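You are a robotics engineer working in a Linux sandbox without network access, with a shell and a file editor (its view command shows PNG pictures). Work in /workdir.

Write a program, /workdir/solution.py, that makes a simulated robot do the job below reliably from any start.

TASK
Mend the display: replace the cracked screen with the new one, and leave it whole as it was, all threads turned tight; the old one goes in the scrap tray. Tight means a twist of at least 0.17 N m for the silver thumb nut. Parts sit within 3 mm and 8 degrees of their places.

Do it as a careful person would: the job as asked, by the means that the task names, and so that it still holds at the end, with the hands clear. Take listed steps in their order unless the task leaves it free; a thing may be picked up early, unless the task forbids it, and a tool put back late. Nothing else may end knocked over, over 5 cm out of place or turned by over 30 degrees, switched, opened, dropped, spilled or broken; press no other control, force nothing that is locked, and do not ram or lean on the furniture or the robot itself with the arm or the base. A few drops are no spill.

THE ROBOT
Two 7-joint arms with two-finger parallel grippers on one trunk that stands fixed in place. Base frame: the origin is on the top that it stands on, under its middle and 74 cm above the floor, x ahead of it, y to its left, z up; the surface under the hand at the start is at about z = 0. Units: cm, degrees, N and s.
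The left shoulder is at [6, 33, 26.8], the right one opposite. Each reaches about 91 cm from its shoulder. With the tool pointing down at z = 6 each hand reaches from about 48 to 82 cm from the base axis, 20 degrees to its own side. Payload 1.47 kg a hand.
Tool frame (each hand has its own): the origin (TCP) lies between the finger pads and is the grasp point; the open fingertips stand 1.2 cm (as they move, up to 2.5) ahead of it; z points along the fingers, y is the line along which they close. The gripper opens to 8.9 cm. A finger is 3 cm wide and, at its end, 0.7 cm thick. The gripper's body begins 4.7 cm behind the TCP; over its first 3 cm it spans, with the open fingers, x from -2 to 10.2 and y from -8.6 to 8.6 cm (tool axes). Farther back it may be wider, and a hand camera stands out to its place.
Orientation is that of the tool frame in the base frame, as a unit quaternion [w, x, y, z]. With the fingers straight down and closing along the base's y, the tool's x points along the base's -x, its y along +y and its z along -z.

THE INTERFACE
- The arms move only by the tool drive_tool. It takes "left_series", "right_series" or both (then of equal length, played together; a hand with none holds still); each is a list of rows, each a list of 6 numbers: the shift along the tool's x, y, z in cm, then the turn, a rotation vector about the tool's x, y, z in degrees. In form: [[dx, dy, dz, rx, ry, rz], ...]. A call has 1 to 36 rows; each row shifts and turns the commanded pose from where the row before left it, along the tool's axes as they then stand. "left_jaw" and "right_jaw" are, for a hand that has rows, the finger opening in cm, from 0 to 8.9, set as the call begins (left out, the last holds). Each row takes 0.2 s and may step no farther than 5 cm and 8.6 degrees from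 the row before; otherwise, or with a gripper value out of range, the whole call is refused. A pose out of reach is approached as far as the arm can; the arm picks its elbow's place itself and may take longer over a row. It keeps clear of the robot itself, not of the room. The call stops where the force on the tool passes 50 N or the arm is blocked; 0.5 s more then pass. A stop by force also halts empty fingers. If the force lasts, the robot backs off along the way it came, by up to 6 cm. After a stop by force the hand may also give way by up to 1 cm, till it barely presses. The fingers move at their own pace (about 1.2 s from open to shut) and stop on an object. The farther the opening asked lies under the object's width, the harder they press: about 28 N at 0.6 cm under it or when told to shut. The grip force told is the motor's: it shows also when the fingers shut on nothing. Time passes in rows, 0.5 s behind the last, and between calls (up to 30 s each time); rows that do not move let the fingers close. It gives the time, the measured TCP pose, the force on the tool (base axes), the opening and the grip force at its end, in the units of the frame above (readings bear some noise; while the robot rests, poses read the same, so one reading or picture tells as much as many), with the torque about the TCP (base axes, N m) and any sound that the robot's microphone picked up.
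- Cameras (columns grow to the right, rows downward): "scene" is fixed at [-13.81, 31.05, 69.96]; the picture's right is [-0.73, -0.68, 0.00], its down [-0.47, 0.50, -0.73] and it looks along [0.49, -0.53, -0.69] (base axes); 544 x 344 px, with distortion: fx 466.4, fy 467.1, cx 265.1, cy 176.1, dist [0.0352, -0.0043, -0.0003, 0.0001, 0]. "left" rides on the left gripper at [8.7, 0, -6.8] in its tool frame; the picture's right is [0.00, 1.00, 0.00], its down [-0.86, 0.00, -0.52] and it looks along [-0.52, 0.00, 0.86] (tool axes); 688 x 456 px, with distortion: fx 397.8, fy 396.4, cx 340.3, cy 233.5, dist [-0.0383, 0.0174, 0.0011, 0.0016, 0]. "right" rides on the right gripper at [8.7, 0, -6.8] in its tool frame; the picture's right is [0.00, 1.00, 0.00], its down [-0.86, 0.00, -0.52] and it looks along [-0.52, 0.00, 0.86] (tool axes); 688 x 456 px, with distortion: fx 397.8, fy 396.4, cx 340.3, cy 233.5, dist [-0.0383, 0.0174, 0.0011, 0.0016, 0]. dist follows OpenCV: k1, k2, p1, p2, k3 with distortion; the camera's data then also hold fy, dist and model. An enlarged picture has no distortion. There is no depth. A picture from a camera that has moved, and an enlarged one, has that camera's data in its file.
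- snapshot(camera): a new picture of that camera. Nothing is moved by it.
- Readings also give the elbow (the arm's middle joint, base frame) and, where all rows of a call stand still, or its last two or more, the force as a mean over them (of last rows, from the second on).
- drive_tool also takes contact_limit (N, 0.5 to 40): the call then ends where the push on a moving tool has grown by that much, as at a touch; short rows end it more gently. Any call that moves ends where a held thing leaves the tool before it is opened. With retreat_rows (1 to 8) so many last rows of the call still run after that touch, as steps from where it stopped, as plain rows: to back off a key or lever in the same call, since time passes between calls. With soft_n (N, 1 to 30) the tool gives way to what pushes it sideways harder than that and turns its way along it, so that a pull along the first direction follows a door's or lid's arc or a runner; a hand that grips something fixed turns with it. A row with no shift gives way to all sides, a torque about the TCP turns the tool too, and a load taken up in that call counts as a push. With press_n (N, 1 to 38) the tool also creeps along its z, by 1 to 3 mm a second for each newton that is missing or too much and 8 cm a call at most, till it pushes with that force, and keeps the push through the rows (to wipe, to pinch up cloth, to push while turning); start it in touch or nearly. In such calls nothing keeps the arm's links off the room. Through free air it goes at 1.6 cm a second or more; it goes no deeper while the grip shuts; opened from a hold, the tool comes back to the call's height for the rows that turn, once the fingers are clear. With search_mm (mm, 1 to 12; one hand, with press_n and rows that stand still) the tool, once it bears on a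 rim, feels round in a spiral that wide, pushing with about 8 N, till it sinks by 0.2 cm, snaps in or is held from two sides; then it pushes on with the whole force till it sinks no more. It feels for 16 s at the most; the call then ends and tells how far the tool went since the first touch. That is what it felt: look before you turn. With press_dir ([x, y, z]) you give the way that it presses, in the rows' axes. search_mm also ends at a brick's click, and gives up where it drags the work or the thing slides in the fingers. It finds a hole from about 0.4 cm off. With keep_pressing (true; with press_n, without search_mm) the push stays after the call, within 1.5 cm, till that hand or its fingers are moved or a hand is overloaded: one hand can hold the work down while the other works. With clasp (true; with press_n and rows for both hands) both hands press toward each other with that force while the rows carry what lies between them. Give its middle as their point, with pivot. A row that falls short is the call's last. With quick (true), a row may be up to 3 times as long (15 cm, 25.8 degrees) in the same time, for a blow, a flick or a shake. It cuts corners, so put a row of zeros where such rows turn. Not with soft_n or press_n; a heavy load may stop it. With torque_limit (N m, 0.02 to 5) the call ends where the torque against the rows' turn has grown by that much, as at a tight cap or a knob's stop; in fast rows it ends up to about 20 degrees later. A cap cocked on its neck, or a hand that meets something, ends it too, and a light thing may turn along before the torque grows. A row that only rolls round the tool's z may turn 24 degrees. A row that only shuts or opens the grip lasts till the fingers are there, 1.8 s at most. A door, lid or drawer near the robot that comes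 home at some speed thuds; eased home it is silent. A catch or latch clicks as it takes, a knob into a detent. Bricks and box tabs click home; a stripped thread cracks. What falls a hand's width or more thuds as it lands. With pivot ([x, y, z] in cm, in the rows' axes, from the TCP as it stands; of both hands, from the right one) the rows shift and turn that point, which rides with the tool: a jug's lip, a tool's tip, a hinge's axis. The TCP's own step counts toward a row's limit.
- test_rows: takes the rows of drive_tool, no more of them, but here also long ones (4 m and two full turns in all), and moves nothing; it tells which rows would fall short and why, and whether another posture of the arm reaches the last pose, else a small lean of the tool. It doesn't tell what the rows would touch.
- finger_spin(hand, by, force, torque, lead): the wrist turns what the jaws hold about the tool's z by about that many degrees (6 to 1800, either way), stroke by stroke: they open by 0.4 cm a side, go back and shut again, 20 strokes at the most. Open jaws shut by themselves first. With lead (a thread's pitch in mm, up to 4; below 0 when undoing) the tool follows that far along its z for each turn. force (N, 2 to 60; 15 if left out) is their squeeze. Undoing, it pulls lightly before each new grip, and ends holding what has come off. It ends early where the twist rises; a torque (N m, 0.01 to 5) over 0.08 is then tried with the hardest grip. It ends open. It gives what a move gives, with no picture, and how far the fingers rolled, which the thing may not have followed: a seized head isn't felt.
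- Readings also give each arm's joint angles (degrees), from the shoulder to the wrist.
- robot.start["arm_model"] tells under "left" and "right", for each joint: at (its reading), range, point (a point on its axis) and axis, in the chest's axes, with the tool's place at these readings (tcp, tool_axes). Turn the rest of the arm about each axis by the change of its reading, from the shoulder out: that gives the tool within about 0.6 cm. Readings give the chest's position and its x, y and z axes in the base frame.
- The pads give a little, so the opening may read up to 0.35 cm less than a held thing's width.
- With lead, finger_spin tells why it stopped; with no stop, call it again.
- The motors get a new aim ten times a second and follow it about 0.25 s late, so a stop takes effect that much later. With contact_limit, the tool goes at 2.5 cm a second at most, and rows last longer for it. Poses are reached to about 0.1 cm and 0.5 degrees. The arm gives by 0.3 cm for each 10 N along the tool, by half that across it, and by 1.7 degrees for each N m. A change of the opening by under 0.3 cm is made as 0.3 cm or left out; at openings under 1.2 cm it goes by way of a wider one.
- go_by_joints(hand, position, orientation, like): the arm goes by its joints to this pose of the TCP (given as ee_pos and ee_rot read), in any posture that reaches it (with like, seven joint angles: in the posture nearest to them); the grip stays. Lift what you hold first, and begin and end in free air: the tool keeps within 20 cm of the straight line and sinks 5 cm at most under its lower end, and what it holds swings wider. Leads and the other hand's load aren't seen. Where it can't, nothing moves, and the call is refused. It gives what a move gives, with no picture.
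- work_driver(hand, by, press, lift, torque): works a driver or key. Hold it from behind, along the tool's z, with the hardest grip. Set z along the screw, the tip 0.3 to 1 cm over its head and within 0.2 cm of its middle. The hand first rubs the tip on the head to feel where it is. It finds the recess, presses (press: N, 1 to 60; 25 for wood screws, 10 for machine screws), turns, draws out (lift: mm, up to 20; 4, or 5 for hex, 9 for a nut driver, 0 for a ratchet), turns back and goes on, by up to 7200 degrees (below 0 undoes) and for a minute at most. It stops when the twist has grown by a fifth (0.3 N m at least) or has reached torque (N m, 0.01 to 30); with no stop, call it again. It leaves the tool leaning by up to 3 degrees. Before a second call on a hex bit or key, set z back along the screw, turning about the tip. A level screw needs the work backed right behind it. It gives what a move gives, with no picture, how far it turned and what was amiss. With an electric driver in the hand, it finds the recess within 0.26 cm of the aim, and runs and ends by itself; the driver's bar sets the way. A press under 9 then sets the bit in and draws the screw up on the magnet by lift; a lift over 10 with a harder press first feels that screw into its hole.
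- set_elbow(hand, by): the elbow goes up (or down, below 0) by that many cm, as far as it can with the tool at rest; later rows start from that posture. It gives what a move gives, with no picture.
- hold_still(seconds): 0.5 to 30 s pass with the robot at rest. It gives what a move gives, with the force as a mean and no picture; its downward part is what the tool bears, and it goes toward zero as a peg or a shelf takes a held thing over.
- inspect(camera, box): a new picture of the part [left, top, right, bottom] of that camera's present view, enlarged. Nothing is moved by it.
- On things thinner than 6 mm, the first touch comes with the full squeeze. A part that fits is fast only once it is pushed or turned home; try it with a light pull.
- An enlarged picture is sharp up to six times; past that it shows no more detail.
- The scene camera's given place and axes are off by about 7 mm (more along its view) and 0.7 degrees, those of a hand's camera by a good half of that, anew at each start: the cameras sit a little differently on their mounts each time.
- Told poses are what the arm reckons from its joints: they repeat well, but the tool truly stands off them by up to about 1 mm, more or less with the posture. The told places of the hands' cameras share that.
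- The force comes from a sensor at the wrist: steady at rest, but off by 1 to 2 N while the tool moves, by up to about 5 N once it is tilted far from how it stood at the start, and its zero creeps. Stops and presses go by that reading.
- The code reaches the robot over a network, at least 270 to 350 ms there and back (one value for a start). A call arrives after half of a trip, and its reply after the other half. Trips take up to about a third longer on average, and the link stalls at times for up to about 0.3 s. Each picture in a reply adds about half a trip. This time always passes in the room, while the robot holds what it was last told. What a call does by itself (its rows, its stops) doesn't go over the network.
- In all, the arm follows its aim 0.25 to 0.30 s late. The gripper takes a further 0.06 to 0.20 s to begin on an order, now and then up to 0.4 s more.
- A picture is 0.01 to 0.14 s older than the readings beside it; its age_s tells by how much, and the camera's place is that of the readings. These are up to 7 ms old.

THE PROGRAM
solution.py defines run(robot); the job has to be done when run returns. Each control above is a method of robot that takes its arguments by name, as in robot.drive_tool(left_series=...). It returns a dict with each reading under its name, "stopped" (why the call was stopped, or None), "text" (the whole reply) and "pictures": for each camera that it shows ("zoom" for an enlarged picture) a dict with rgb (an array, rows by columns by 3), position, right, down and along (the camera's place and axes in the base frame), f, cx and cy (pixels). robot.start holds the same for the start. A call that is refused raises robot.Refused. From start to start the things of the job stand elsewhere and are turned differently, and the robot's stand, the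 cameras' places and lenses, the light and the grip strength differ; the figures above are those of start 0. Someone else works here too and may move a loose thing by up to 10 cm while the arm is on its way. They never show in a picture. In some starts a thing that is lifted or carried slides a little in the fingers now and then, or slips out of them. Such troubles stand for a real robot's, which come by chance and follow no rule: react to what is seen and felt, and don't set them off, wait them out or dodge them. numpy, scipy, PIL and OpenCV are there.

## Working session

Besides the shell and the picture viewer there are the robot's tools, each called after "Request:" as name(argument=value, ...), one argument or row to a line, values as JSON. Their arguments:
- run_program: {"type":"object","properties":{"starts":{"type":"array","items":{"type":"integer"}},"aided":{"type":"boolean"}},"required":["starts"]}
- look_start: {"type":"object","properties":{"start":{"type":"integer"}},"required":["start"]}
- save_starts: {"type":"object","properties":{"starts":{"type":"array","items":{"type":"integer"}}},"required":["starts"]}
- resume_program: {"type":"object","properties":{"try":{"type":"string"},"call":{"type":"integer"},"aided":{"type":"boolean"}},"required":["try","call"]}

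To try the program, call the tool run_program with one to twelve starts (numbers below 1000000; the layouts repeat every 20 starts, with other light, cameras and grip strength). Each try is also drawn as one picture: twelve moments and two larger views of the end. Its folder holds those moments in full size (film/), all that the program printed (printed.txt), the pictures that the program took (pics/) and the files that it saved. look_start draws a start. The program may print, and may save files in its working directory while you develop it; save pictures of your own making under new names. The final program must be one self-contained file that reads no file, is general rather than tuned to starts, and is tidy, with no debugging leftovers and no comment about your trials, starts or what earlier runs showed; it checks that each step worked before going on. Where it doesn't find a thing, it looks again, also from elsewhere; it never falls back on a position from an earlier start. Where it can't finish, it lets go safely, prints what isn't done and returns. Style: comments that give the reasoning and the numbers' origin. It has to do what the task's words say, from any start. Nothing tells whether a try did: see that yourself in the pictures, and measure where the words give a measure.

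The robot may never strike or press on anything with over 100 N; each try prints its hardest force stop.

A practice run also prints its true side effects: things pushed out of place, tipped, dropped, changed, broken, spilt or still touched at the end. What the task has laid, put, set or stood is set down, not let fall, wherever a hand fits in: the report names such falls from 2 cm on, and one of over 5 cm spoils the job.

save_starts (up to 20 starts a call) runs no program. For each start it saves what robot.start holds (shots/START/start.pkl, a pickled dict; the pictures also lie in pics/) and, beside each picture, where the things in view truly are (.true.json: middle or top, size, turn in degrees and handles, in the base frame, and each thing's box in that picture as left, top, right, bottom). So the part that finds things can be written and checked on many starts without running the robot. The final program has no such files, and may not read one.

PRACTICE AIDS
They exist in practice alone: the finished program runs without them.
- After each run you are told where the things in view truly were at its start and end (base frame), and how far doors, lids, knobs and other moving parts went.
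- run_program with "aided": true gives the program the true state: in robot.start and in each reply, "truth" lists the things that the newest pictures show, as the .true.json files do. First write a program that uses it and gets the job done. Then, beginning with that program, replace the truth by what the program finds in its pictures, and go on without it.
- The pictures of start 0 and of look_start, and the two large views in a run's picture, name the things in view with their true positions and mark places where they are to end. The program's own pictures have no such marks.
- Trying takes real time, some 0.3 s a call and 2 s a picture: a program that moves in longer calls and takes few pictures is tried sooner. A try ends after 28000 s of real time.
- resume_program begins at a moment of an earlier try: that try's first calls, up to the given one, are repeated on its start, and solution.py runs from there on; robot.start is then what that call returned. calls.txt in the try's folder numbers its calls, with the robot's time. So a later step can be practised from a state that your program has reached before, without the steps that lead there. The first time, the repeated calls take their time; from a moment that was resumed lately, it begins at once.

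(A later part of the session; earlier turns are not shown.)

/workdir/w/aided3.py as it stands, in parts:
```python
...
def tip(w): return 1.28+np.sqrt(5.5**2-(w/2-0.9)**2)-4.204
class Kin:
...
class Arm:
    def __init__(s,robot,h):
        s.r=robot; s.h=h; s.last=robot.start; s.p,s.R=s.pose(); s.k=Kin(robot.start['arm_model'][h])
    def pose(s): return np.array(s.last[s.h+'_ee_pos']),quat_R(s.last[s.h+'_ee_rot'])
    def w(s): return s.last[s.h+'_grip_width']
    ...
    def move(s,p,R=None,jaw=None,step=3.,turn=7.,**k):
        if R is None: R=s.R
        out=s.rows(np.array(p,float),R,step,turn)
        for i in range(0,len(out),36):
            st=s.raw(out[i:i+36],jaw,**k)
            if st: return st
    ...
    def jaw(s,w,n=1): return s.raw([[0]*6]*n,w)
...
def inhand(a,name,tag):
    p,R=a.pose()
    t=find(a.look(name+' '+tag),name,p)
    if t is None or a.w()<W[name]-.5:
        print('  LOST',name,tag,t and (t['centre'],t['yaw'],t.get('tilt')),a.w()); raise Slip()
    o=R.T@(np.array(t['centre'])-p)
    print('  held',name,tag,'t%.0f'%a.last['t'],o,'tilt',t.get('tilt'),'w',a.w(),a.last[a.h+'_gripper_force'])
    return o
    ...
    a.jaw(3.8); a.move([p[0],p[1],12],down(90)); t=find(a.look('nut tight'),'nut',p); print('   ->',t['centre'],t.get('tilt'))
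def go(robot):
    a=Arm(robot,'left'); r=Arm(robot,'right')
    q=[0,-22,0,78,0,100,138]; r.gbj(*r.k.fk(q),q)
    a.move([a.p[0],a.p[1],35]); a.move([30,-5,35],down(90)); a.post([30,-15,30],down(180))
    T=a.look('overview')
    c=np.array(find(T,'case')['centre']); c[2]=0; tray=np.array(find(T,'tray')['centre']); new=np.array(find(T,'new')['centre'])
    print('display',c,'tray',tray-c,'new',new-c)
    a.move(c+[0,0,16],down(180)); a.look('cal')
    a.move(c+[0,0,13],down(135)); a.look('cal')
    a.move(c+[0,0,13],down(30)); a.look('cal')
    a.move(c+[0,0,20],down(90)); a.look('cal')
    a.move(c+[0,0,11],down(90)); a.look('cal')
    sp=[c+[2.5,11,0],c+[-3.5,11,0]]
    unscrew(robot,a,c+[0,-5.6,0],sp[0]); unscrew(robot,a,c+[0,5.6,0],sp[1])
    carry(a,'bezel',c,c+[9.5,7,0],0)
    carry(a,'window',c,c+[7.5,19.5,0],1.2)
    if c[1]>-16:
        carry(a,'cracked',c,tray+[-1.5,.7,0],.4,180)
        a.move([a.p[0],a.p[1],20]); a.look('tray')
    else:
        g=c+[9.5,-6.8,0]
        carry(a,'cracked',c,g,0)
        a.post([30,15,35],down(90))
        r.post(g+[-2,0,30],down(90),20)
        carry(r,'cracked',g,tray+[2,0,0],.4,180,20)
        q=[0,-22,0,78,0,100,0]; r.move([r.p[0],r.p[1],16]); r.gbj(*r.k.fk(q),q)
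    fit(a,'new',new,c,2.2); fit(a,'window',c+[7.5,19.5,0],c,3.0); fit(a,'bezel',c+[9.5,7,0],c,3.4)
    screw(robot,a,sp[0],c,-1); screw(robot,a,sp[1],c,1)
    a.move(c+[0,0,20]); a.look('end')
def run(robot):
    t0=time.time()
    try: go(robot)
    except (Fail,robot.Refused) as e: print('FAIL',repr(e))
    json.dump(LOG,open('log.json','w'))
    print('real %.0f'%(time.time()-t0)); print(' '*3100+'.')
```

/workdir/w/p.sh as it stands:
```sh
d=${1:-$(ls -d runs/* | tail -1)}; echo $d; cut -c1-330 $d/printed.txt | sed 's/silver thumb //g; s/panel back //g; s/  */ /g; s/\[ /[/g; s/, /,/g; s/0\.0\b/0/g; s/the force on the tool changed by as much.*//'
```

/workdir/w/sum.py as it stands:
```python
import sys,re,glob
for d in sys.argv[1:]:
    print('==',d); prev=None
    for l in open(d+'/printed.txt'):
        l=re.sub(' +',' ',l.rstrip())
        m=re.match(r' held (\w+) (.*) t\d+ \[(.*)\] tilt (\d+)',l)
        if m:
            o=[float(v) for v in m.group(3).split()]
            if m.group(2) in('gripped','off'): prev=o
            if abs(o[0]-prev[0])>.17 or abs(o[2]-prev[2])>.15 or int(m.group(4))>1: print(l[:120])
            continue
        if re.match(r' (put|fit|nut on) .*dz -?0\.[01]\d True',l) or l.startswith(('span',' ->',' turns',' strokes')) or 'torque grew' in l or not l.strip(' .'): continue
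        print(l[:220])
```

Request:
run_program(
  starts=[11,12,13,14,15,16,17,18,19,28,27,25],
  aided=true,
)

```text
start 11: the program ran to its end; ended at 293 s after 146 calls; force stops 0; side effects: none; picture: runs/017_start11/film.png
truly, at the start (base frame, cm): new screen middle [25.5, 5.5, 1.6], turned -87.0 degrees; clear cover window middle [28.0, -14.0, 3.2], turned -90.0 degrees; black front bezel middle [28.0, -14.0, 3.8], turned -90.0 degrees; silver thumb nut middle [28.0, -8.4, 4.9], turned -90.0 degrees; silver thumb nut middle [28.0, -19.6, 4.9], turned -90.0 degrees; cracked screen middle [28.0, -14.0, 2.6], turned -90.0 degrees; scrap tray top [31.5, -34.0, 0.4], turned -90.0 degrees; display leaflet middle [57.4, -6.3, 13.3], turned -96.0 degrees; scrap tray middle [31.5, -34.0, 1.1], turned -90.0 degrees; panel back case middle [28.0, -14.0, 2.9], turned -90.0 degrees; black stop cap middle [41.5, 22.5, 0.9], turned -90.0 degrees; yellow die spring middle [35.5, 22.5, 1.9], turned -90.0 degrees; pilot punch middle [28.9, 20.6, 1.8], turned -90.0 degrees; black stop cap middle [41.5, 29.0, 0.9], turned -90.0 degrees; steel dowel middle [23.9, 22.6, 2.0], turned -90.0 degrees
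truly, at the end (base frame, cm): new screen middle [25.5, 5.5, 1.6], turned -87.0 degrees; clear cover window middle [35.5, 5.5, 1.4], turned -90.0 degrees; black front bezel middle [37.4, -7.0, 0.4], turned -90.0 degrees; silver thumb nut middle [24.5, -2.9, 0.8], turned 22.0 degrees; silver thumb nut middle [30.5, -3.0, 0.8], turned 22.0 degrees; cracked screen middle [30.0, -33.3, 0.8], turned 0.0 degrees; scrap tray top [31.5, -34.0, 0.4], turned -90.0 degrees; scrap tray middle [31.5, -34.0, 1.1], turned -90.0 degrees; panel back case middle [28.0, -14.0, 2.9], turned -90.0 degrees; display leaflet middle [57.4, -6.3, 13.3], turned -96.0 degrees
                                                                                                                                                                                                                                                                                                                                                                                                                                                                                                                                                                                                                                                                                                                                                                                                                                                                                                                                                                                                                                                                                                                                                                                                                                                                                                                                                                                                                                                                                                                                                                                                                                                                                                                                                                                                          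                                                                                                                                                                                                                                                                                                                                                                                                                                                                                                                                                                                                                                                                                                                                                                                        .

start 12: the program ran to its end; ended at 619 s after 331 calls; force stops 0; side effects: none; picture: runs/017_start12/film.png
truly, at the start (base frame, cm): clear cover window middle [23.0, -14.0, 3.2], turned -90.0 degrees; black front bezel middle [23.0, -14.0, 3.8], turned -90.0 degrees; silver thumb nut middle [23.0, -8.4, 4.9], turned -90.0 degrees; silver thumb nut middle [23.0, -19.6, 4.9], turned -90.0 degrees; cracked screen middle [23.0, -14.0, 2.6], turned -90.0 degrees; scrap tray top [26.5, -34.0, 0.4], turned -90.0 degrees; display leaflet middle [55.0, -20.7, 13.3], turned -90.0 degrees; scrap tray middle [26.5, -34.0, 1.1], turned -90.0 degrees; panel back case middle [23.0, -14.0, 2.9], turned -90.0 degrees; black stop cap middle [36.5, 22.5, 0.9], turned -90.0 degrees
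truly, at the end (base frame, cm): new screen middle [23.0, -14.0, 2.6], turned -91.0 degrees; clear cover window middle [23.1, -14.0, 3.2], turned -91.0 degrees; black front bezel middle [23.0, -14.0, 3.8], turned -91.0 degrees; silver thumb nut middle [23.1, -8.4, 4.9], turned -12.0 degrees; silver thumb nut middle [23.0, -19.6, 4.9], turned -12.0 degrees; cracked screen middle [25.1, -33.1, 0.8], turned 0.0 degrees; scrap tray top [26.5, -34.0, 0.4], turned -90.0 degrees; panel back case middle [23.0, -14.0, 2.9], turned -91.0 degrees; scrap tray middle [26.5, -34.0, 1.1], turned -90.0 degrees; display leaflet middle [55.0, -20.7, 13.3], turned -90.0 degrees; pilot punch middle [23.9, 20.6, 1.8], turned -90.0 degrees; steel dowel middle [18.9, 22.6, 2.0], turned -90.0 degrees; yellow die spring middle [30.5, 22.5, 1.9], turned -90.0 degrees; black stop cap middle [36.5, 22.5, 0.9], turned -90.0 degrees
                                                                                                                                                                                                                                                                                                                                                                                                                                                                                                                                                                                                                                                                                                                                                                                                                                                                                                                                                                                                                                                                                                                                                                                                                                                                                                                                                                                                                                                                                                                                        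                                                                                                                                                                                                                                                                                                                                                                                                                                                                                                                                                                                                                                                                                                                                                                                                                                                                                                                                                                                                                                                          .

start 13: the program ran to its end; ended at 630 s after 330 calls; force stops 0; side effects: none; picture: runs/017_start13/film.png
truly, at the start (base frame, cm): new screen middle [20.5, 5.5, 1.6], turned -87.0 degrees; clear cover window middle [23.0, -14.0, 3.2], turned -90.0 degrees; black front bezel middle [23.0, -14.0, 3.8], turned -90.0 degrees; silver thumb nut middle [23.0, -8.4, 4.9], turned -90.0 degrees; silver thumb nut middle [23.0, -19.6, 4.9], turned -90.0 degrees; cracked screen middle [23.0, -14.0, 2.6], turned -90.0 degrees; scrap tray top [26.5, -34.0, 0.4], turned -90.0 degrees; display leaflet middle [50.8, -4.5, 13.3], turned -97.0 degrees; scrap tray middle [26.5, -34.0, 1.1], turned -90.0 degrees; panel back case middle [23.0, -14.0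, 2.9], turned -90.0 degrees; black stop cap middle [36.5, 22.5, 0.9], turned -90.0 degrees; yellow die spring middle [30.5, 22.5, 1.9], turned -90.0 degrees; pilot punch middle [23.9, 20.6, 1.8], turned -90.0 degrees
truly, at the end (base frame, cm): new screen middle [23.1, -14.0, 2.6], turned -90.0 degrees; clear cover window middle [23.1, -14.0, 3.2], turned -90.0 degrees; black front bezel middle [23.1, -13.9, 3.8], turned -91.0 degrees; silver thumb nut middle [23.1, -8.4, 4.9], turned -9.0 degrees; silver thumb nut middle [23.0, -19.6, 4.9], turned -12.0 degrees; cracked screen middle [25.0, -33.4, 0.8], turned 0.0 degrees; scrap tray top [26.5, -34.0, 0.4], turned -90.0 degrees; panel back case middle [23.0, -14.0, 2.9], turned -91.0 degrees; scrap tray middle [26.5, -34.0, 1.1], turned -90.0 degrees; display leaflet middle [50.8, -4.5, 13.3], turned -97.0 degrees; pilot punch middle [23.9, 20.6, 1.8], turned -90.0 degrees; steel dowel middle [18.9, 22.6, 2.0], turned -90.0 degrees; yellow die spring middle [30.5, 22.5, 1.9], turned -90.0 degrees; square punch middle [23.9, 24.6, 1.8], turned -90.0 degrees; black stop cap middle [36.5, 22.5, 0.9], turned -90.0 degrees
                                                                                                                                                                                                                                                                                                                                                                                                                                                                                                                                                                                                                                                                                                                                                                                                                                                                                                                                                                                                                                                                                                                                                                                                                                                   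                                                                                                                                                                                                                                                                                                                                                                                                                                                                                                                                                                                                                                                                                                                                                                                                                                                                                                                                                                                                                                                                                                                                                                                                                                                                                                                                               .

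start 14: the program ran to its end; ended at 338 s after 186 calls; force stops 0; side effects: none; picture: runs/017_start14/film.png
truly, at the start (base frame, cm): new screen middle [20.5, 5.5, 1.6], turned -87.0 degrees; clear cover window middle [23.0, -14.0, 3.2], turned -90.0 degrees; black front bezel middle [23.0, -14.0, 3.8], turned -90.0 degrees; silver thumb nut middle [23.0, -8.4, 4.9], turned -90.0 degrees; silver thumb nut middle [23.0, -19.6, 4.9], turned -90.0 degrees; cracked screen middle [23.0, -14.0, 2.6], turned -90.0 degrees; scrap tray top [26.5, -34.0, 0.4], turned -90.0 degrees; display leaflet middle [52.0, -9.6, 13.3], turned -82.0 degrees; scrap tray middle [26.5, -34.0, 1.1], turned -90.0 degrees; panel back case middle [23.0, -14.0, 2.9], turned -90.0 degrees; black stop cap middle [36.5, 22.5, 0.9], turned -90.0 degrees
truly, at the end (base frame, cm): new screen middle [21.3, -4.5, 3.6], turned -93.0 degrees; clear cover window middle [30.5, 5.5, 1.4], turned -90.0 degrees; black front bezel middle [32.0, -7.1, 0.4], turned -88.0 degrees; silver thumb nut middle [19.4, -2.8, 0.9], turned 23.0 degrees; silver thumb nut middle [25.6, -3.0, 0.8], turned 23.0 degrees; cracked screen middle [25.0, -33.3, 0.8], turned 0.0 degrees; scrap tray top [26.5, -34.0, 0.4], turned -90.0 degrees; panel back case middle [23.1, -14.0, 2.9], turned -90.0 degrees; display leaflet middle [52.0, -9.6, 13.3], turned -82.0 degrees; scrap tray middle [26.5, -34.0, 1.1], turned -90.0 degrees; black stop cap middle [36.5, 22.5, 0.9], turned -90.0 degrees
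                                                                                                                                                                                                                                                                                                                                                                                                                                                                                                                                                                                                                                                                                                                                                                                                                                                                                                                                                                                                                                                                                                                                                                                                                                                                                                                                                                                                                                                                                                                                                                                                                                                                                                                                                                                                                                                                                                                                                                                                                                                                                                                                                                                                                                                                                                                                                                                                                                                                                                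                                                                                                  .

start 15: the program ran to its end; ended at 396 s after 210 calls; force stops 0; side effects: none; picture: runs/017_start15/film.png
truly, at the start (base frame, cm): new screen middle [25.5, 0.5, 1.6], turned -87.0 degrees; clear cover window middle [28.0, -19.0, 3.2], turned -90.0 degrees; black front bezel middle [28.0, -19.0, 3.8], turned -90.0 degrees; silver thumb nut middle [28.0, -13.4, 4.9], turned -90.0 degrees; silver thumb nut middle [28.0, -24.6, 4.9], turned -90.0 degrees; cracked screen middle [28.0, -19.0, 2.6], turned -90.0 degrees; scrap tray top [31.5, -39.0, 0.4], turned -90.0 degrees; display leaflet middle [54.3, -7.0, 13.3], turned -91.0 degrees; black stop cap middle [41.5, 17.5, 0.9], turned -90.0 degrees; yellow die spring middle [35.5, 17.5, 1.9], turned -90.0 degrees; scrap tray middle [31.5, -39.0, 1.1], turned -90.0 degrees; pilot punch middle [28.9, 15.6, 1.8], turned -90.0 degrees; panel back case middle [28.0, -19.0, 2.9], turned -90.0 degrees; yellow die spring middle [35.5, 24.0, 1.9], turned -90.0 degrees; square punch middle [28.9, 19.6, 1.8], turned -90.0 degrees; steel dowel middle [23.9, 17.6, 2.0], turned -90.0 degrees
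truly, at the end (base frame, cm): new screen middle [27.9, -19.1, 2.6], turned -90.0 degrees; clear cover window middle [31.8, -16.2, 2.1], turned -90.0 degrees; black front bezel middle [37.5, -12.1, 0.4], turned -90.0 degrees; silver thumb nut middle [24.5, -8.0, 0.8], turned 23.0 degrees; silver thumb nut middle [30.5, -7.9, 0.8], turned 22.0 degrees; cracked screen middle [33.4, -39.0, 0.8], turned 0.0 degrees; scrap tray top [31.5, -39.0, 0.4], turned -90.0 degrees; panel back case middle [28.0, -19.0, 2.9], turned -90.0 degrees; display leaflet middle [54.3, -7.0, 13.3], turned -91.0 degrees; scrap tray middle [31.5, -39.0, 1.1], turned -90.0 degrees; pilot punch middle [28.9, 15.6, 1.8], turned -90.0 degrees; yellow die spring middle [35.5, 17.5, 1.9], turned -90.0 degrees; black stop cap middle [41.5, 17.5, 0.9], turned -90.0 degrees; square punch middle [28.9, 19.6, 1.8], turned -90.0 degrees; yellow die spring middle [35.5, 24.0, 1.9], turned -90.0 degrees; window punch middle [28.9, 24.2, 1.8], turned -90.0 degrees
                                                                                                                                                                                                                                                                                                                                                                                                                                                                                                                                                                                                                                                                                                                                                                                                                                                                                                                                                                                                                                                                                                                                                                                                                                                                                                                                                                                                            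                                                                                                                                                                                                                                                                                                                                                                                                                                                                                                                                                                                                                                                                                                                                                                                                                                                                                                                                                                                                                                                                                                                                                                                      .

start 16: the program ran to its end; ended at 620 s after 327 calls; force stops 0; side effects: none; picture: runs/017_start16/film.png
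truly, at the start (base frame, cm): new screen middle [20.5, 5.5, 1.6], turned -87.0 degrees; clear cover window middle [23.0, -14.0, 3.2], turned -90.0 degrees; black front bezel middle [23.0, -14.0, 3.8], turned -90.0 degrees; silver thumb nut middle [23.0, -8.4, 4.9], turned -90.0 degrees; silver thumb nut middle [23.0, -19.6, 4.9], turned -90.0 degrees; cracked screen middle [23.0, -14.0, 2.6], turned -90.0 degrees; scrap tray top [26.5, -34.0, 0.4], turned -90.0 degrees; display leaflet middle [52.3, -17.4, 13.3], turned -82.0 degrees; scrap tray middle [26.5, -34.0, 1.1], turned -90.0 degrees; panel back case middle [23.0, -14.0, 2.9], turned -90.0 degrees; black stop cap middle [36.5, 22.5, 0.9], turned -90.0 degrees; yellow die spring middle [30.5, 22.5, 1.9], turned -90.0 degrees
truly, at the end (base frame, cm): new screen middle [22.9, -14.1, 2.6], turned -90.0 degrees; clear cover window middle [22.9, -14.0, 3.2], turned -90.0 degrees; black front bezel middle [22.9, -14.1, 3.8], turned -90.0 degrees; silver thumb nut middle [23.0, -8.4, 4.9], turned -11.0 degrees; silver thumb nut middle [23.0, -19.6, 4.9], turned -6.0 degrees; cracked screen middle [25.1, -33.3, 0.8], turned 0.0 degrees; scrap tray top [26.5, -34.0, 0.4], turned -90.0 degrees; panel back case middle [23.0, -14.0, 2.9], turned -90.0 degrees; scrap tray middle [26.5, -34.0, 1.1], turned -90.0 degrees; display leaflet middle [52.3, -17.4, 13.3], turned -82.0 degrees; pilot punch middle [23.9, 20.6, 1.8], turned -90.0 degrees; steel dowel middle [18.9, 22.6, 2.0], turned -90.0 degrees; yellow die spring middle [30.5, 22.5, 1.9], turned -90.0 degrees; square punch middle [23.9, 24.6, 1.8], turned -90.0 degrees; black stop cap middle [36.5, 22.5, 0.9], turned -90.0 degrees
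                                                                                                                                                                                                                                                                                                                                                                                                                                                                                                                                                                                                                                                                                                                                                                                                                                                                                                                                                                                                                                                                                                                                                                                                                                                                                                                                                                                                                                                                                                                                                                                                                                                                                                                                                                                                                                                                                                                                                                                                                                                                                                                                                                                                                                                                                                                                                                                                                                                                                                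                                                                                                  .

start 17: the program ran to its end; ended at 632 s after 328 calls; force stops 0; side effects: none; picture: runs/017_start17/film.png
truly, at the start (base frame, cm): new screen middle [20.5, 5.5, 1.6], turned -87.0 degrees; clear cover window middle [23.0, -14.0, 3.2], turned -90.0 degrees; black front bezel middle [23.0, -14.0, 3.8], turned -90.0 degrees; silver thumb nut middle [23.0, -8.4, 4.9], turned -90.0 degrees; silver thumb nut middle [23.0, -19.6, 4.9], turned -90.0 degrees; cracked screen middle [23.0, -14.0, 2.6], turned -90.0 degrees; scrap tray top [26.5, -34.0, 0.4], turned -90.0 degrees; scrap tray middle [26.5, -34.0, 1.1], turned -90.0 degrees; display leaflet middle [49.4, -23.3, 13.3], turned -95.0 degrees; panel back case middle [23.0, -14.0, 2.9], turned -90.0 degrees; black stop cap middle [36.5, 22.5, 0.9], turned -90.0 degrees; yellow die spring middle [30.5, 22.5, 1.9], turned -90.0 degrees
truly, at the end (base frame, cm): new screen middle [23.0, -14.0, 2.6], turned -91.0 degrees; clear cover window middle [23.0, -14.0, 3.2], turned -91.0 degrees; black front bezel middle [23.0, -14.0, 3.8], turned -91.0 degrees; silver thumb nut middle [23.1, -8.4, 4.9], turned -9.0 degrees; silver thumb nut middle [23.0, -19.6, 4.9], turned -6.0 degrees; cracked screen middle [25.0, -33.2, 0.8], turned 0.0 degrees; scrap tray top [26.5, -34.0, 0.4], turned -90.0 degrees; panel back case middle [23.0, -14.0, 2.9], turned -90.0 degrees; scrap tray middle [26.5, -34.0, 1.1], turned -90.0 degrees; display leaflet middle [49.4, -23.3, 13.3], turned -95.0 degrees; pilot punch middle [23.9, 20.6, 1.8], turned -90.0 degrees; steel dowel middle [18.9, 22.6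, 2.0], turned -90.0 degrees; yellow die spring middle [30.5, 22.5, 1.9], turned -90.0 degrees; square punch middle [23.9, 24.6, 1.8], turned -90.0 degrees
                                                                                                                                                                                                                                                                                                                                                                                                                                                                                                                                                                                                                                                                                                                                                                                                                                                                                                                                                                                                                                                                                                                                                                                                                                                                                                                                                                                                                                                                                                                                                                                                                                                                                                                                                                                                                                                                                                                                                                                                                                                                                                                                                                                                                                                                                                                                    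                                                                                                                                                                                                                                                              .

start 18: the program ran to its end; ended at 324 s after 176 calls; force stops 0; side effects: rp case is still touched; picture: runs/017_start18/film.png
truly, at the start (base frame, cm): new screen middle [20.5, 5.5, 1.6], turned -87.0 degrees; clear cover window middle [23.0, -14.0, 3.2], turned -90.0 degrees; black front bezel middle [23.0, -14.0, 3.8], turned -90.0 degrees; silver thumb nut middle [23.0, -8.4, 4.9], turned -90.0 degrees; silver thumb nut middle [23.0, -19.6, 4.9], turned -90.0 degrees; cracked screen middle [23.0, -14.0, 2.6], turned -90.0 degrees; scrap tray top [26.5, -34.0, 0.4], turned -90.0 degrees; display leaflet middle [50.1, -3.9, 13.3], turned -89.0 degrees; scrap tray middle [26.5, -34.0, 1.1], turned -90.0 degrees; panel back case middle [23.0, -14.0, 2.9], turned -90.0 degrees; black stop cap middle [36.5, 22.5, 0.9], turned -90.0 degrees; yellow die spring middle [30.5, 22.5, 1.9], turned -90.0 degrees
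truly, at the end (base frame, cm): new screen middle [20.5, 5.5, 1.6], turned -87.0 degrees; clear cover window middle [30.5, 5.6, 1.4], turned -90.0 degrees; black front bezel middle [32.4, -7.0, 0.4], turned -90.0 degrees; silver thumb nut middle [19.5, -3.1, 0.8], turned 22.0 degrees; silver thumb nut middle [25.5, -3.0, 0.8], turned 23.0 degrees; cracked screen middle [17.4, -23.1, 1.1], turned -25.0 degrees; panel back case middle [22.9, -14.1, 2.8], turned -90.0 degrees; scrap tray middle [26.5, -34.2, 1.1], turned -89.0 degrees; display leaflet middle [50.1, -3.9, 13.3], turned -89.0 degrees
                                                                                                                                                                                                                                                                                                                                                                                                                                                                                                                                                                                                                                                                                                                                                                                                                                                                                                                                                                                                                                                                                                                                                                                                                                                                                                                                                                                                                                                                                                                                                                                                                                                                                                                                                                                                                                                                 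                                                                                                                                                                                                                                                                                                                                                                                                                                                                                                                                                                                                                                                                                                                                 .

start 19: the program ran to its end; ended at 610 s after 323 calls; force stops 0; side effects: none; picture: runs/017_start19/film.png
truly, at the start (base frame, cm): new screen middle [20.5, 5.5, 1.6], turned -87.0 degrees; clear cover window middle [23.0, -14.0, 3.2], turned -90.0 degrees; black front bezel middle [23.0, -14.0, 3.8], turned -90.0 degrees; silver thumb nut middle [23.0, -8.4, 4.9], turned -90.0 degrees; silver thumb nut middle [23.0, -19.6, 4.9], turned -90.0 degrees; cracked screen middle [23.0, -14.0, 2.6], turned -90.0 degrees; scrap tray top [26.5, -34.0, 0.4], turned -90.0 degrees; scrap tray middle [26.5, -34.0, 1.1], turned -90.0 degrees; display leaflet middle [53.8, -24.3, 13.3], turned -97.0 degrees; panel back case middle [23.0, -14.0, 2.9], turned -90.0 degrees; black stop cap middle [36.5, 22.5, 0.9], turned -90.0 degrees; yellow die spring middle [30.5, 22.5, 1.9], turned -90.0 degrees
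truly, at the end (base frame, cm): new screen middle [23.0, -13.9, 2.6], turned -90.0 degrees; clear cover window middle [23.0, -13.9, 3.2], turned -91.0 degrees; black front bezel middle [23.0, -13.9, 3.8], turned -90.0 degrees; silver thumb nut middle [23.1, -8.4, 4.9], turned -4.0 degrees; silver thumb nut middle [23.0, -19.6, 4.9], turned -3.0 degrees; cracked screen middle [25.0, -33.3, 0.8], turned 0.0 degrees; scrap tray top [26.5, -34.0, 0.4], turned -90.0 degrees; panel back case middle [23.0, -14.0, 2.9], turned -91.0 degrees; scrap tray middle [26.5, -34.0, 1.1], turned -90.0 degrees; display leaflet middle [53.8, -24.3, 13.3], turned -97.0 degrees; pilot punch middle [23.9, 20.6, 1.8], turned -90.0 degrees; steel dowel middle [18.9, 22.6, 2.0], turned -90.0 degrees; yellow die spring middle [30.5, 22.5, 1.9], turned -90.0 degrees; square punch middle [23.9, 24.6, 1.8], turned -90.0 degrees
                                                                                                                                                                                                                                                                                                                                                                                                                                                                                                                                                                                                                                                                                                                                                                                                                                                                                                                                                                                                                                                                                                                                                                                                                                                                                                                                                                                                                                                                                                                                            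                                                                                                                                                                                                                                                                                                                                                                                                                                                                                                                                                                                                                                                                                                                                                                                                                                                                                                                                                                                                                                                      .

start 28: the program ran to its end; ended at 699 s after 373 calls; force stops 0; side effects: none; picture: runs/017_start28/film.png
truly, at the start (base frame, cm): new screen middle [20.5, -4.5, 1.6], turned -87.0 degrees; clear cover window middle [23.0, -24.0, 3.2], turned -90.0 degrees; black front bezel middle [23.0, -24.0, 3.8], turned -90.0 degrees; silver thumb nut middle [23.0, -18.4, 4.9], turned -90.0 degrees; silver thumb nut middle [23.0, -29.6, 4.9], turned -90.0 degrees; cracked screen middle [23.0, -24.0, 2.6], turned -90.0 degrees; scrap tray top [26.5, -44.0, 0.4], turned -90.0 degrees; display leaflet middle [48.5, -12.4, 13.3], turned -93.0 degrees; scrap tray middle [26.5, -44.0, 1.1], turned -90.0 degrees; black stop cap middle [36.5, 12.5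, 0.9], turned -90.0 degrees; black stop cap middle [36.5, 19.0, 0.9], turned -90.0 degrees; panel back case middle [23.0, -24.0, 2.9], turned -90.0 degrees; punching die leaflet middle [53.9, 35.5, 13.3], turned -90.0 degrees
truly, at the end (base frame, cm): new screen middle [22.9, -24.0, 2.6], turned -90.0 degrees; clear cover window middle [23.0, -24.0, 3.2], turned -91.0 degrees; black front bezel middle [23.0, -24.1, 3.8], turned -91.0 degrees; silver thumb nut middle [23.1, -18.4, 4.9], turned -12.0 degrees; silver thumb nut middle [23.0, -29.6, 4.9], turned -80.0 degrees; cracked screen middle [28.5, -43.9, 0.8], turned 0.0 degrees; scrap tray top [26.5, -44.0, 0.4], turned -90.0 degrees; panel back case middle [23.0, -24.0, 2.9], turned -91.0 degrees; scrap tray middle [26.5, -44.0, 1.1], turned -90.0 degrees; display leaflet middle [48.5, -12.4, 13.3], turned -93.0 degrees; pilot punch middle [23.9, 10.6, 1.8], turned -90.0 degrees; steel dowel middle [18.9, 12.6, 2.0], turned -90.0 degrees; yellow die spring middle [30.5, 12.5, 1.9], turned -90.0 degrees; square punch middle [23.9, 14.6, 1.8], turned -90.0 degrees; black stop cap middle [36.5, 12.5, 0.9], turned -90.0 degrees
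                                                                                                                                                                                                                                                                                                                                                                                                                                                                                                                                                                                                                                                                                                                                                                                                                                                                                                                                                                                                                                                                                                                                                                                                                                                                                                                                                                                                                                                                                                                                                                                                                                                                                                                                                                                                                                                                                                                                                                                                                                                                                                                                                                                                                                                                                                                                                                                                                                                                                                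                                                                                                  .

start 27: the program ran to its end; ended at 628 s after 335 calls; force stops 0; side effects: none; picture: runs/017_start27/film.png
truly, at the start (base frame, cm): new screen middle [20.5, 5.5, 1.6], turned -87.0 degrees; clear cover window middle [23.0, -14.0, 3.2], turned -90.0 degrees; black front bezel middle [23.0, -14.0, 3.8], turned -90.0 degrees; silver thumb nut middle [23.0, -8.4, 4.9], turned -90.0 degrees; silver thumb nut middle [23.0, -19.6, 4.9], turned -90.0 degrees; cracked screen middle [23.0, -14.0, 2.6], turned -90.0 degrees; scrap tray top [26.5, -34.0, 0.4], turned -90.0 degrees; display leaflet middle [53.8, -12.3, 13.3], turned -81.0 degrees; scrap tray middle [26.5, -34.0, 1.1], turned -90.0 degrees; panel back case middle [23.0, -14.0, 2.9], turned -90.0 degrees
truly, at the end (base frame, cm): new screen middle [22.9, -14.0, 2.6], turned -90.0 degrees; clear cover window middle [23.0, -14.0, 3.2], turned -90.0 degrees; black front bezel middle [23.0, -14.0, 3.8], turned -90.0 degrees; silver thumb nut middle [23.1, -8.4, 4.9], turned -11.0 degrees; silver thumb nut middle [23.0, -19.6, 4.9], turned -6.0 degrees; cracked screen middle [25.0, -33.3, 0.8], turned 0.0 degrees; scrap tray top [26.5, -34.0, 0.4], turned -90.0 degrees; panel back case middle [23.0, -14.0, 2.9], turned -90.0 degrees; scrap tray middle [26.5, -34.0, 1.1], turned -90.0 degrees; display leaflet middle [53.8, -12.3, 13.3], turned -81.0 degrees; pilot punch middle [23.9, 20.6, 1.8], turned -90.0 degrees; steel dowel middle [18.9, 22.6, 2.0], turned -90.0 degrees; yellow die spring middle [30.5, 22.5, 1.9], turned -90.0 degrees; square punch middle [23.9, 24.6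, 1.8], turned -90.0 degrees; black stop cap middle [36.5, 22.5, 0.9], turned -90.0 degrees
                                                                                                                                                                                                                                                                                                                                                                                                                                                                                                                                                                                                                                                                                                                                                                                                                                                                                                                                                                                                                                                                                                                                                                                                                                                                                                                                                                                                                                                                                                                                                                                                                                                                                                                                                                                                                                                                                                                                                                                                                                                                                                                                                                                                                                                                                                                                                                                                    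                                                                                                                                                                                              .

start 25: the program ran to its end; ended at 729 s after 361 calls; force stops 0; side effects: none; picture: runs/017_start25/film.png
truly, at the start (base frame, cm): new screen middle [25.5, -4.5, 1.6], turned -87.0 degrees; clear cover window middle [28.0, -24.0, 3.2], turned -90.0 degrees; black front bezel middle [28.0, -24.0, 3.8], turned -90.0 degrees; silver thumb nut middle [28.0, -18.4, 4.9], turned -90.0 degrees; silver thumb nut middle [28.0, -29.6, 4.9], turned -90.0 degrees; cracked screen middle [28.0, -24.0, 2.6], turned -90.0 degrees; scrap tray top [31.5, -44.0, 0.4], turned -90.0 degrees; display leaflet middle [58.6, -11.9, 13.3], turned -81.0 degrees; scrap tray middle [31.5, -44.0, 1.1], turned -90.0 degrees; yellow die spring middle [35.5, 12.5, 1.9], turned -90.0 degrees; pilot punch middle [28.9, 10.6, 1.8], turned -90.0 degrees; black stop cap middle [41.5, 12.5, 0.9], turned -90.0 degrees; panel back case middle [28.0, -24.0, 2.9], turned -90.0 degrees; square punch middle [28.9, 14.6, 1.8], turned -90.0 degrees; steel dowel middle [23.9, 12.6, 2.0], turned -90.0 degrees; yellow die spring middle [35.5, 19.0, 1.9], turned -90.0 degrees
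truly, at the end (base frame, cm): new screen middle [28.1, -24.0, 2.6], turned -90.0 degrees; clear cover window middle [28.1, -23.9, 3.2], turned -91.0 degrees; black front bezel middle [28.0, -23.9, 3.8], turned -91.0 degrees; silver thumb nut middle [28.0, -29.6, 4.9], turned -11.0 degrees; silver thumb nut middle [28.1, -18.4, 4.9], turned -12.0 degrees; cracked screen middle [33.4, -44.0, 0.8], turned 0.0 degrees; scrap tray top [31.5, -44.0, 0.4], turned -90.0 degrees; panel back case middle [28.0, -24.0, 2.9], turned -91.0 degrees; scrap tray middle [31.5, -44.0, 1.1], turned -90.0 degrees; display leaflet middle [58.6, -11.9, 13.3], turned -81.0 degrees; pilot punch middle [28.9, 10.6, 1.8], turned -90.0 degrees; steel dowel middle [23.9, 12.6, 2.0], turned -90.0 degrees; yellow die spring middle [35.5, 12.5, 1.9], turned -90.0 degrees; square punch middle [28.9, 14.6, 1.8], turned -90.0 degrees; black stop cap middle [41.5, 12.5, 0.9], turned -90.0 degrees
                                                                                                                                                                                                                                                                                                                                                                                                                                                                                                                                                                                                                                                                                                                                                                                                                                                                                                                                                                                                                                                                                                                                                                                                                                                                                                                                                                                                                                                                          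                                                                                                                                                                                                                                                                                                                                                                                                                                                                                                                                                                                                                                                                                                                                                                                                                                                                                                                                                                                                                                                                                                                        .
```

```bash
cd /workdir; python w/sum.py runs/017_* | grep -v -e resync -e ' tight' -e '^display' -e '^real'
```

```text
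== runs/017_start11
 held nut over t115 [0.03 0.03 2.03] tilt 0 w 2.2 24.5
 !! t293 ['left hand out of reach, approached as far as the arm can: row 3 (row 3: the arm is stretched; short by 1.7 cm and 0.0 degrees)'] [ 30.02 -33.22 18.27] 6.72
FAIL Fail('reach')
== runs/017_start12
== runs/017_start13
== runs/017_start14
 put nut dz -0.30 True
 !! t232 ['stopped in row 6 (left hand): the held thing left the tool; the commanded pose is now the measured one'] [32.46 -6.94 3.23] 4.96
 put bezel dz 0.70 True
 !! t305 ['stopped in row 6 (left hand): the held thing left the tool; the commanded pose is now the measured one'] [20.5 5.48 6.25] 4.12
 LOST new lifted ([20.5, 5.5, 1.6], -88.0, 0) 4.12
 !! t327 ['stopped in row 6 (left hand): the held thing left the tool; the commanded pose is now the measured one'] [22.54 -9.88 8.23] 3.84
 LOST new over studs ([21.3, -4.5, 3.6], -93.0, 27) 4.12
 MOVED new [22.53 -9.89 8.26] -> [21.3 -4.5 3.6] -93.0 27 t336
FAIL Fail('tilted')
== runs/017_start15
 !! t383 ['stopped in row 7 (left hand): the held thing left the tool; the commanded pose is now the measured one'] [ 28.87 -16.91 7.68] 4.52
 LOST window over studs ([31.8, -16.2, 2.1], -90.0, 44) 4.52
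 MOVED window [ 28.87 -16.91 7.64] -> [ 31.8 -16.2 2.1] -90.0 44 t394
FAIL Fail('tilted')
== runs/017_start16
== runs/017_start17
== runs/017_start18
 !! t272 ['stopped in row 7 (left hand): the held thing left the tool; the commanded pose is now the measured one'] [ 23.89 -22.99 8.34] 4.07
 LOST cracked over ([17.7, -22.4, 1.2], -30.0, 18) 4.07
 MOVED cracked [ 23.91 -22.98 8.33] -> [ 17.7 -22.4 1.2] -30.0 18 t279
 touch [ 17.7 -22.51 4.1 ]
 LOST cracked gripped ([17.4, -22.8, 1.1], -28.0, 16) 4.14
 MOVED cracked [ 17.7 -22.51 4.48] -> [ 17.6 -22.8 1.1] -25.0 17 t297
 touch [ 17.6 -22.8 4.09]
 LOST cracked gripped ([17.4, -23.1, 1.1], -25.0, 15) 4.14
 MOVED cracked [ 17.6 -22.8 4.38] -> [ 17.4 -23.1 1.1] -25.0 16 t317
 !! t324 ["left hand out of reach, approached as far as the arm can: row 5 (row 5: the arm would meet the robot's body; short by 0.4 cm and 0.0 degrees)"] [ 17.36 -23.15 4.06] 6.77
FAIL Fail('reach')
== runs/017_start19
== runs/017_start25
 fit window dz 2.09 True
 !! t414 ['the left tool went since the first touch: [-0.28, 0.13, 0.0]'] [ 27.81 -23.94 4.89] 5.6
 fit2 window dz -0.00 True
 MOVED LATE nut
 MOVED nut [ 30.5 -13. 0. ] -> [ 24.5 -13. 0.8] 23.0 0 t459
 MOVED nut [ 24.5 -13. 0. ] -> [ 37.7 -13.7 0.8] 21.0 0 t587
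 nut on dz 0.26 True
 !! t628 ['the left tool went since the first touch: [0.07, 0.15, -0.01]'] [ 28.04 -18.31 7.79] 2.21
 nut on2 dz 0.05
== runs/017_start27
 fit new dz 2.94 True
 !! t318 ['the left tool went since the first touch: [-0.28, 0.0, 0.0]', 'stopped in row 3 (left hand): it sank and bears again, or is held from two sides; the commanded pose is now the measured one'] [ 22.82 -14.05 4.73
 fit2 new dz 0.06 True
 nut on dz 0.34 True
 !! t528 ['the left tool went since the first touch: [-0.06, -0.01, -0.23]', 'stopped in row 3 (left hand): it sank and bears again, or is held from two sides; the commanded pose is now the measured one'] [23.03 -8.49 7.
 nut on2 dz 0.05
== runs/017_start28
```

View /workdir/w/a.png

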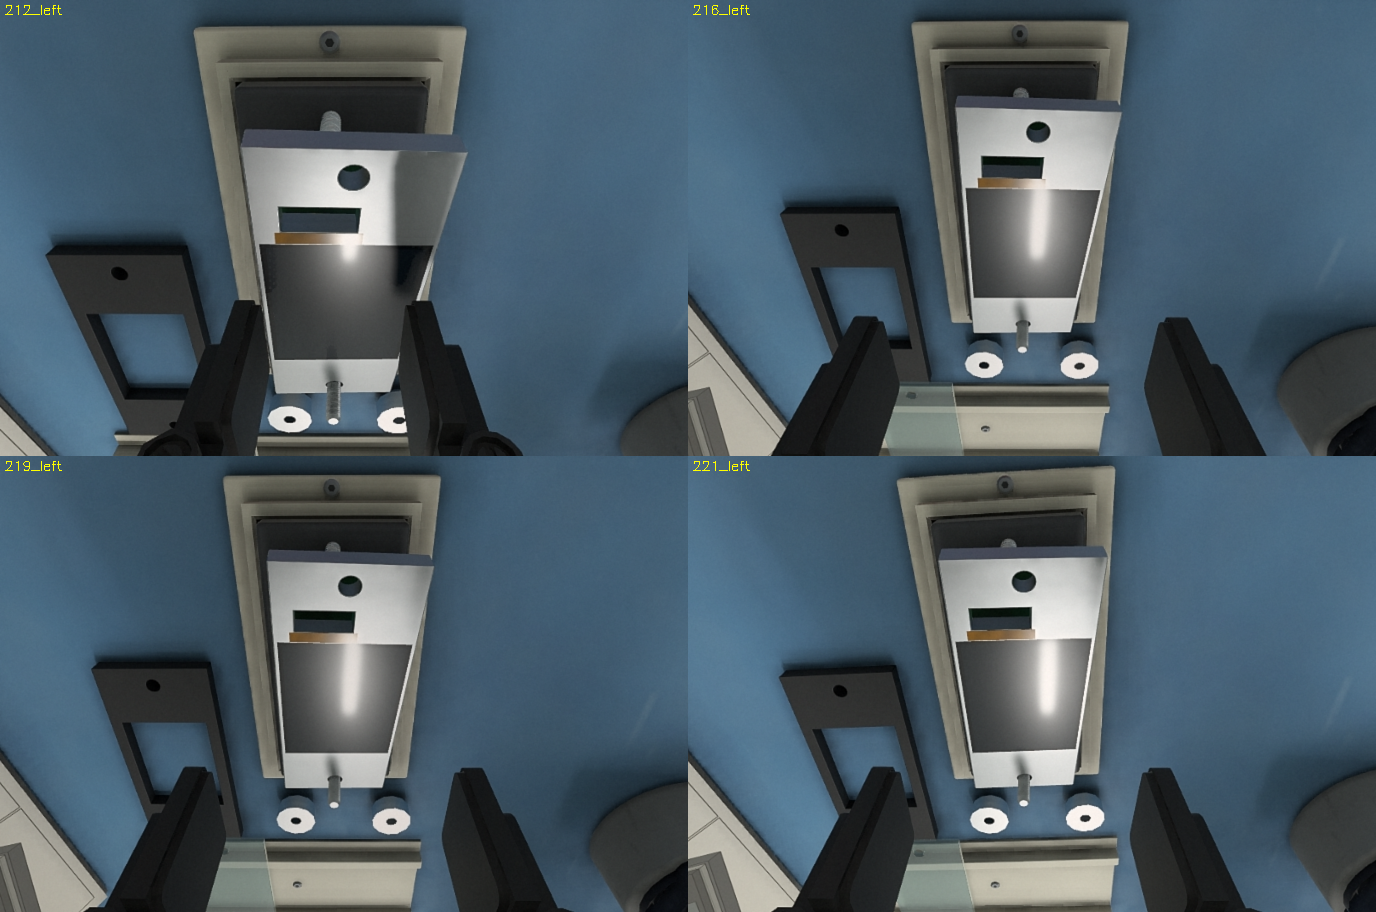

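```bash
cd /workdir && grep -h -e held -e put -e '!!' -e '\->' runs/017_start14/printed.txt | sed 's/  */ /g' | cut -c1-150; grep -n -e ' 22[0-9]\.' -e ' 23[0-3]\.' -e ' 30[0-5]\.' -e ' 32[0-8]\.' runs/017_start14/calls.txt | cut -d: -f2 | tr '\n' ';'; python - <<'E'
import json,glob,re,numpy as np
# in-hand changes in all runs
for d in sorted(glob.glob('/workdir/runs/01[567]_*')):
    out=[];prev=None
    for l in open(d+'/printed.txt'):
        m=re.match(r' +held (\w+) (.*) t(\d+) \[(.*)\] tilt (\d+)',l)
        if m:
            o=np.array([float(v) for v in m.group(4).split()])
            if m.group(2) in('gripped','off'): prev=o
            elif np.abs(o-prev).max()>.14 or int(m.group(5))>0: out.append('%s %s %s t%s'%(m.group(1),m.group(2),(o-prev).round(2),m.group(5)))
    print(d[-11:],out)
E
```

```text
 held nut off t108 [-0.06 -0.06 2.37] tilt 0 w 2.2 24.8
 held nut over t110 [ 0.03 -0.02 2.37] tilt 0 w 2.2 25.2
 put nut dz -0.04 True
 -> ([25.6, -3.0, 0.8], 22.0, 0)
 held nut off t204 [0.03 0.01 2.34] tilt 0 w 2.2 25.9
 held nut over t206 [-0.04 -0.05 2.41] tilt 0 w 2.2 25.2
 put nut dz -0.30 True
 -> ([19.4, -3.1, 0.8], 23.0, 0)
 held bezel gripped t225 [0.04 0. 1.95] tilt 0 w 6.0 27.0
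 held bezel lifted t227 [0.1 0. 2.01] tilt 0 w 6.0 26.4
 held bezel over t229 [ 0.08 -0.08 1.92] tilt 0 w 6.0 26.8
 !! t232 ['stopped in row 6 (left hand): the held thing left the tool; the commanded pose is now the measured one'] [32.46 -6.94 3.23] 4.96
 put bezel dz 0.70 True
 -> ([32.0, -7.1, 0.4], -88.0, 0)
 held window gripped t247 [-0.01 -0.06 1.73] tilt 0 w 5.6 26.1
 held window lifted t250 [ 0.06 -0.1 1.76] tilt 0 w 5.6 25.8
 held window over t253 [-0.01 -0. 1.74] tilt 0 w 5.6 25.9
 put window dz -0.00 True
 -> ([30.5, 5.5, 1.4], -90.0, 0)
 held cracked gripped t272 [0.03 0.01 2.15] tilt 0 w 5.2 27.6
 held cracked lifted t275 [ 0.08 -0.08 2.18] tilt 0 w 5.2 28.0
 held cracked over t279 [0.09 0.06 2.08] tilt 0 w 5.2 27.6
 put cracked dz 0.04 True
 -> ([25.0, -33.3, 0.8], 0.0, 0)
 held new gripped t303 [-0.01 -0.01 2.16] tilt 0 w 5.2 28.0
 !! t305 ['stopped in row 6 (left hand): the held thing left the tool; the commanded pose is now the measured one'] [20.5 5.48 6.25] 4.12
 held new gripped t321 [ 0. -0.08 2.16] tilt 0 w 5.2 27.6
 held new lifted t325 [-0.01 -0.02 2.2 ] tilt 0 w 5.2 27.5
 !! t327 ['stopped in row 6 (left hand): the held thing left the tool; the commanded pose is now the measured one'] [22.54 -9.88 8.23] 3.84
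 MOVED new [22.53 -9.89 8.26] -> [21.3 -4.5 3.6] -93.0 27 t336
95 220.9 s drive_tool;96 221.2 s snapshot;97 222.9 s drive_tool;98 224.6 s drive_tool;99 224.9 s snapshot;100 226.9 s drive_tool;101 227.2 s snapshot;102 229.0 s drive_tool;103 229.3 s snapshot;104 231.6 s drive_tool;105 232.8 s drive_tool;156 301.7 s drive_tool;157 303.1 s drive_tool;158 303.4 s snapshot;159 305.2 s drive_tool;172 321.3 s drive_tool;173 321.6 s snapshot;174 324.8 s drive_tool;175 325.1 s snapshot;176 327.2 s drive_tool;177 328.5 s drive_tool;178 328.8 s snapshot;/015_start0 ['nut over [ 0.14 -0.08 -0.16] t0', 'cracked over [-0.15 -0.04  0.06] t0', 'nut set [ 0.08 -0.06  0.01] t1']
/015_start2 ['bezel lifted [ 0.06 -0.01  0.23] t1', 'bezel over studs [0.1  0.   0.18] t1', 'bezel seated [-0.02  0.    0.2 ] t1', 'nut lifted [0.01 0.   0.08] t2', 'nut over stud [-0.03  0.03  0.09] t2', 'nut set [-0.02  0.05  0.02] t1', 'nut lifted [-0.05 -0.04  0.12] t1', 'nut over stud [ 0.01 -0.07  0.01] t1']
/016_start1 []
016_start10 ['nut lifted [0.02 0.01 0.11] t1', 'nut over stud [-0.04  0.    0.01] t1', 'nut set [-0.04 -0.02  0.11] t1', 'nut lifted [ 0.02 -0.01  0.08] t1', 'nut over stud [0.01 0.   0.06] t1']
/016_start3 ['new over studs [ 0.05 -0.02 -0.01] t1', 'nut lifted [0.05 0.01 0.05] t1', 'nut over stud [-0.01  0.01  0.12] t1', 'nut set [ 0.01  0.01 -0.01] t1', 'nut lifted [ 0.   -0.02  0.06] t1', 'nut over stud [-0.01  0.03  0.09] t1', 'nut set [0.01 0.03 0.02] t1']
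/016_start4 ['nut lifted [-0.01 -0.03  0.  ] t1', 'nut over stud [ 0.02  0.01 -0.02] t1']
/016_start5 []
/016_start6 ['nut lifted [-0.02  0.07  0.06] t1', 'nut over stud [-0.01  0.07  0.08] t1', 'nut set [-0.02  0.04  0.02] t1']
/016_start7 []
/016_start9 ['nut lifted [ 0.07 -0.05  0.08] t1', 'nut over stud [ 0.03 -0.01  0.04] t1']
017_start11 ['nut over [ 0.07  0.1  -0.21] t0']
017_start12 ['nut lifted [0.05 0.05 0.07] t1', 'nut over stud [-0.01  0.04  0.06] t1']
017_start13 ['bezel over studs [0.15 0.12 0.02] t0', 'nut lifted [0.01 0.04 0.04] t1', 'nut over stud [-0.04  0.04  0.09] t1']
017_start14 []
017_start15 []
017_start16 ['nut lifted [ 0.06  0.02 -0.11] t1', 'nut over stud [0.03 0.01 0.05] t1', 'nut set [ 0.04  0.03 -0.01] t1']
017_start17 ['nut over [ 0.03  0.16 -0.13] t0']
017_start18 ['nut over [-0.03 -0.06 -0.03] t1']
017_start19 ['cracked over [-0.03 -0.01  0.03] t1', 'nut lifted [-0.02 -0.02  0.02] t1', 'nut over stud [ 0.    0.   -0.02] t1']
017_start25 ['window over [-0.1   0.16  0.02] t0']
017_start27 []
017_start28 ['nut lifted [ 0.03 -0.03  0.08] t1', 'nut over stud [-0.02 -0.07  0.01] t1', 'nut set [-0.03 -0.02  0.01] t1', 'nut lifted [ 0.09 -0.03  0.09] t1', 'nut over stud [ 0.   -0.01  0.01] t1']
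```

```bash
cd /workdir && sed -n 150,160p runs/017_start14/calls.txt; python - <<'E'
s=open('w/aided3.py').read()
s=s[:s.rindex('def go(robot):')]
s=s.replace("s.k=Kin(robot.start['arm_model'][h])","s.k=None")
s+='''
def run(robot):
    a=Arm(robot,'left'); print(a.p,a.w())
    a.move([a.p[0],a.p[1],0.55+tip(5.2)],step=.5,contact_limit=6); print(a.p)
    a.jaw(4.15)
    try:
        inhand(a,'new','gripped'); z=a.p[2]; p=a.p.copy()
        a.move(p+[0,0,4.5],step=.5); inhand(a,'new','lifted')
        for i in range(3):
            a.move(p+[0,0,.5],step=.5); inhand(a,'new','low')
            a.move(p+[0,0,4.5],step=.5); inhand(a,'new','lifted')
    except Slip: pass
    print(' '*3100+'.')
'''
open('solution.py','w').write(s)
E
```

```text
150 294.0 s snapshot
151 296.4 s drive_tool
152 297.5 s go_by_joints
153 297.8 s snapshot
154 299.4 s drive_tool
155 299.7 s snapshot
156 301.7 s drive_tool
157 303.1 s drive_tool
158 303.4 s snapshot
159 305.2 s drive_tool
160 306.4 s drive_tool
```

Request:
resume_program(
  try="017_start14",
  call=156,
  aided=true,
)

```text
start 14: the program ran to its end; ended at 318 s after 12 calls; force stops 0; side effects: rp screen is still touched; picture: runs/018_start14/film.png
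truly, at the start (base frame, cm): new screen middle [20.5, 5.5, 1.6], turned -87.0 degrees; clear cover window middle [23.0, -14.0, 3.2], turned -90.0 degrees; black front bezel middle [23.0, -14.0, 3.8], turned -90.0 degrees; silver thumb nut middle [23.0, -8.4, 4.9], turned -90.0 degrees; silver thumb nut middle [23.0, -19.6, 4.9], turned -90.0 degrees; cracked screen middle [23.0, -14.0, 2.6], turned -90.0 degrees; scrap tray top [26.5, -34.0, 0.4], turned -90.0 degrees; display leaflet middle [52.0, -9.6, 13.3], turned -82.0 degrees; scrap tray middle [26.5, -34.0, 1.1], turned -90.0 degrees; panel back case middle [23.0, -14.0, 2.9], turned -90.0 degrees; black stop cap middle [36.5, 22.5, 0.9], turned -90.0 degrees
truly, at the end (base frame, cm): new screen middle [20.9, 5.2, 1.6], turned -87.0 degrees; clear cover window middle [30.5, 5.5, 1.4], turned -90.0 degrees; black front bezel middle [32.0, -7.1, 0.4], turned -88.0 degrees; silver thumb nut middle [19.4, -3.1, 0.8], turned 23.0 degrees; silver thumb nut middle [25.6, -3.0, 0.8], turned 22.0 degrees; cracked screen middle [25.0, -33.3, 0.8], turned 0.0 degrees; scrap tray top [26.5, -34.0, 0.4], turned -90.0 degrees; panel back case middle [23.1, -14.0, 2.9], turned -90.0 degrees; black stop cap middle [36.5, 22.5, 0.9], turned -90.0 degrees; display leaflet middle [52.0, -9.6, 13.3], turned -82.0 degrees; scrap tray middle [26.5, -34.0, 1.1], turned -90.0 degrees
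                                                                                                                                                                                                                                                                                                                                                                                                                                                                                                                                                                                                                                                                                                                                                                                                                                                                                                                                                                                                                                                                                                                                                                                                                                                                                                                                                                                                                                                                                                                                                                                                                                                                                                                                                                                                                                                                                                                                                                                                                                                                                                                                                                                                                                                                                                                                                                                                                                                                                                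                                                                                                  .
```

```bash
cd /workdir && sh w/p.sh
```

```text
runs/018_start14
[20.47 5.49 3.78] 6.72
[20.47 5.49 2.86]
 held new gripped t304 [0. -0.03 1.21] tilt 0 w 5.2 27.3
 held new lifted t307 [0.02 -0.01 2.38] tilt 1 w 5.2 27.9
 resync [0.08 -0.13 0.57]
 held new low t310 [-0.05 -0.07 2.33] tilt 0 w 5.2 27.8
 resync [0.1 0.03 -0.6 ]
 held new lifted t313 [0.02 -0.03 2.36] tilt 1 w 5.2 28.4
 !! t316 ['stopped in row 7 (left hand): the held thing left the tool; the commanded pose is now the measured one'] [20.72 5.09 4.42] 3.6
 LOST new low ([20.9,5.2,1.6],-87.0,0) 4.16
 
```

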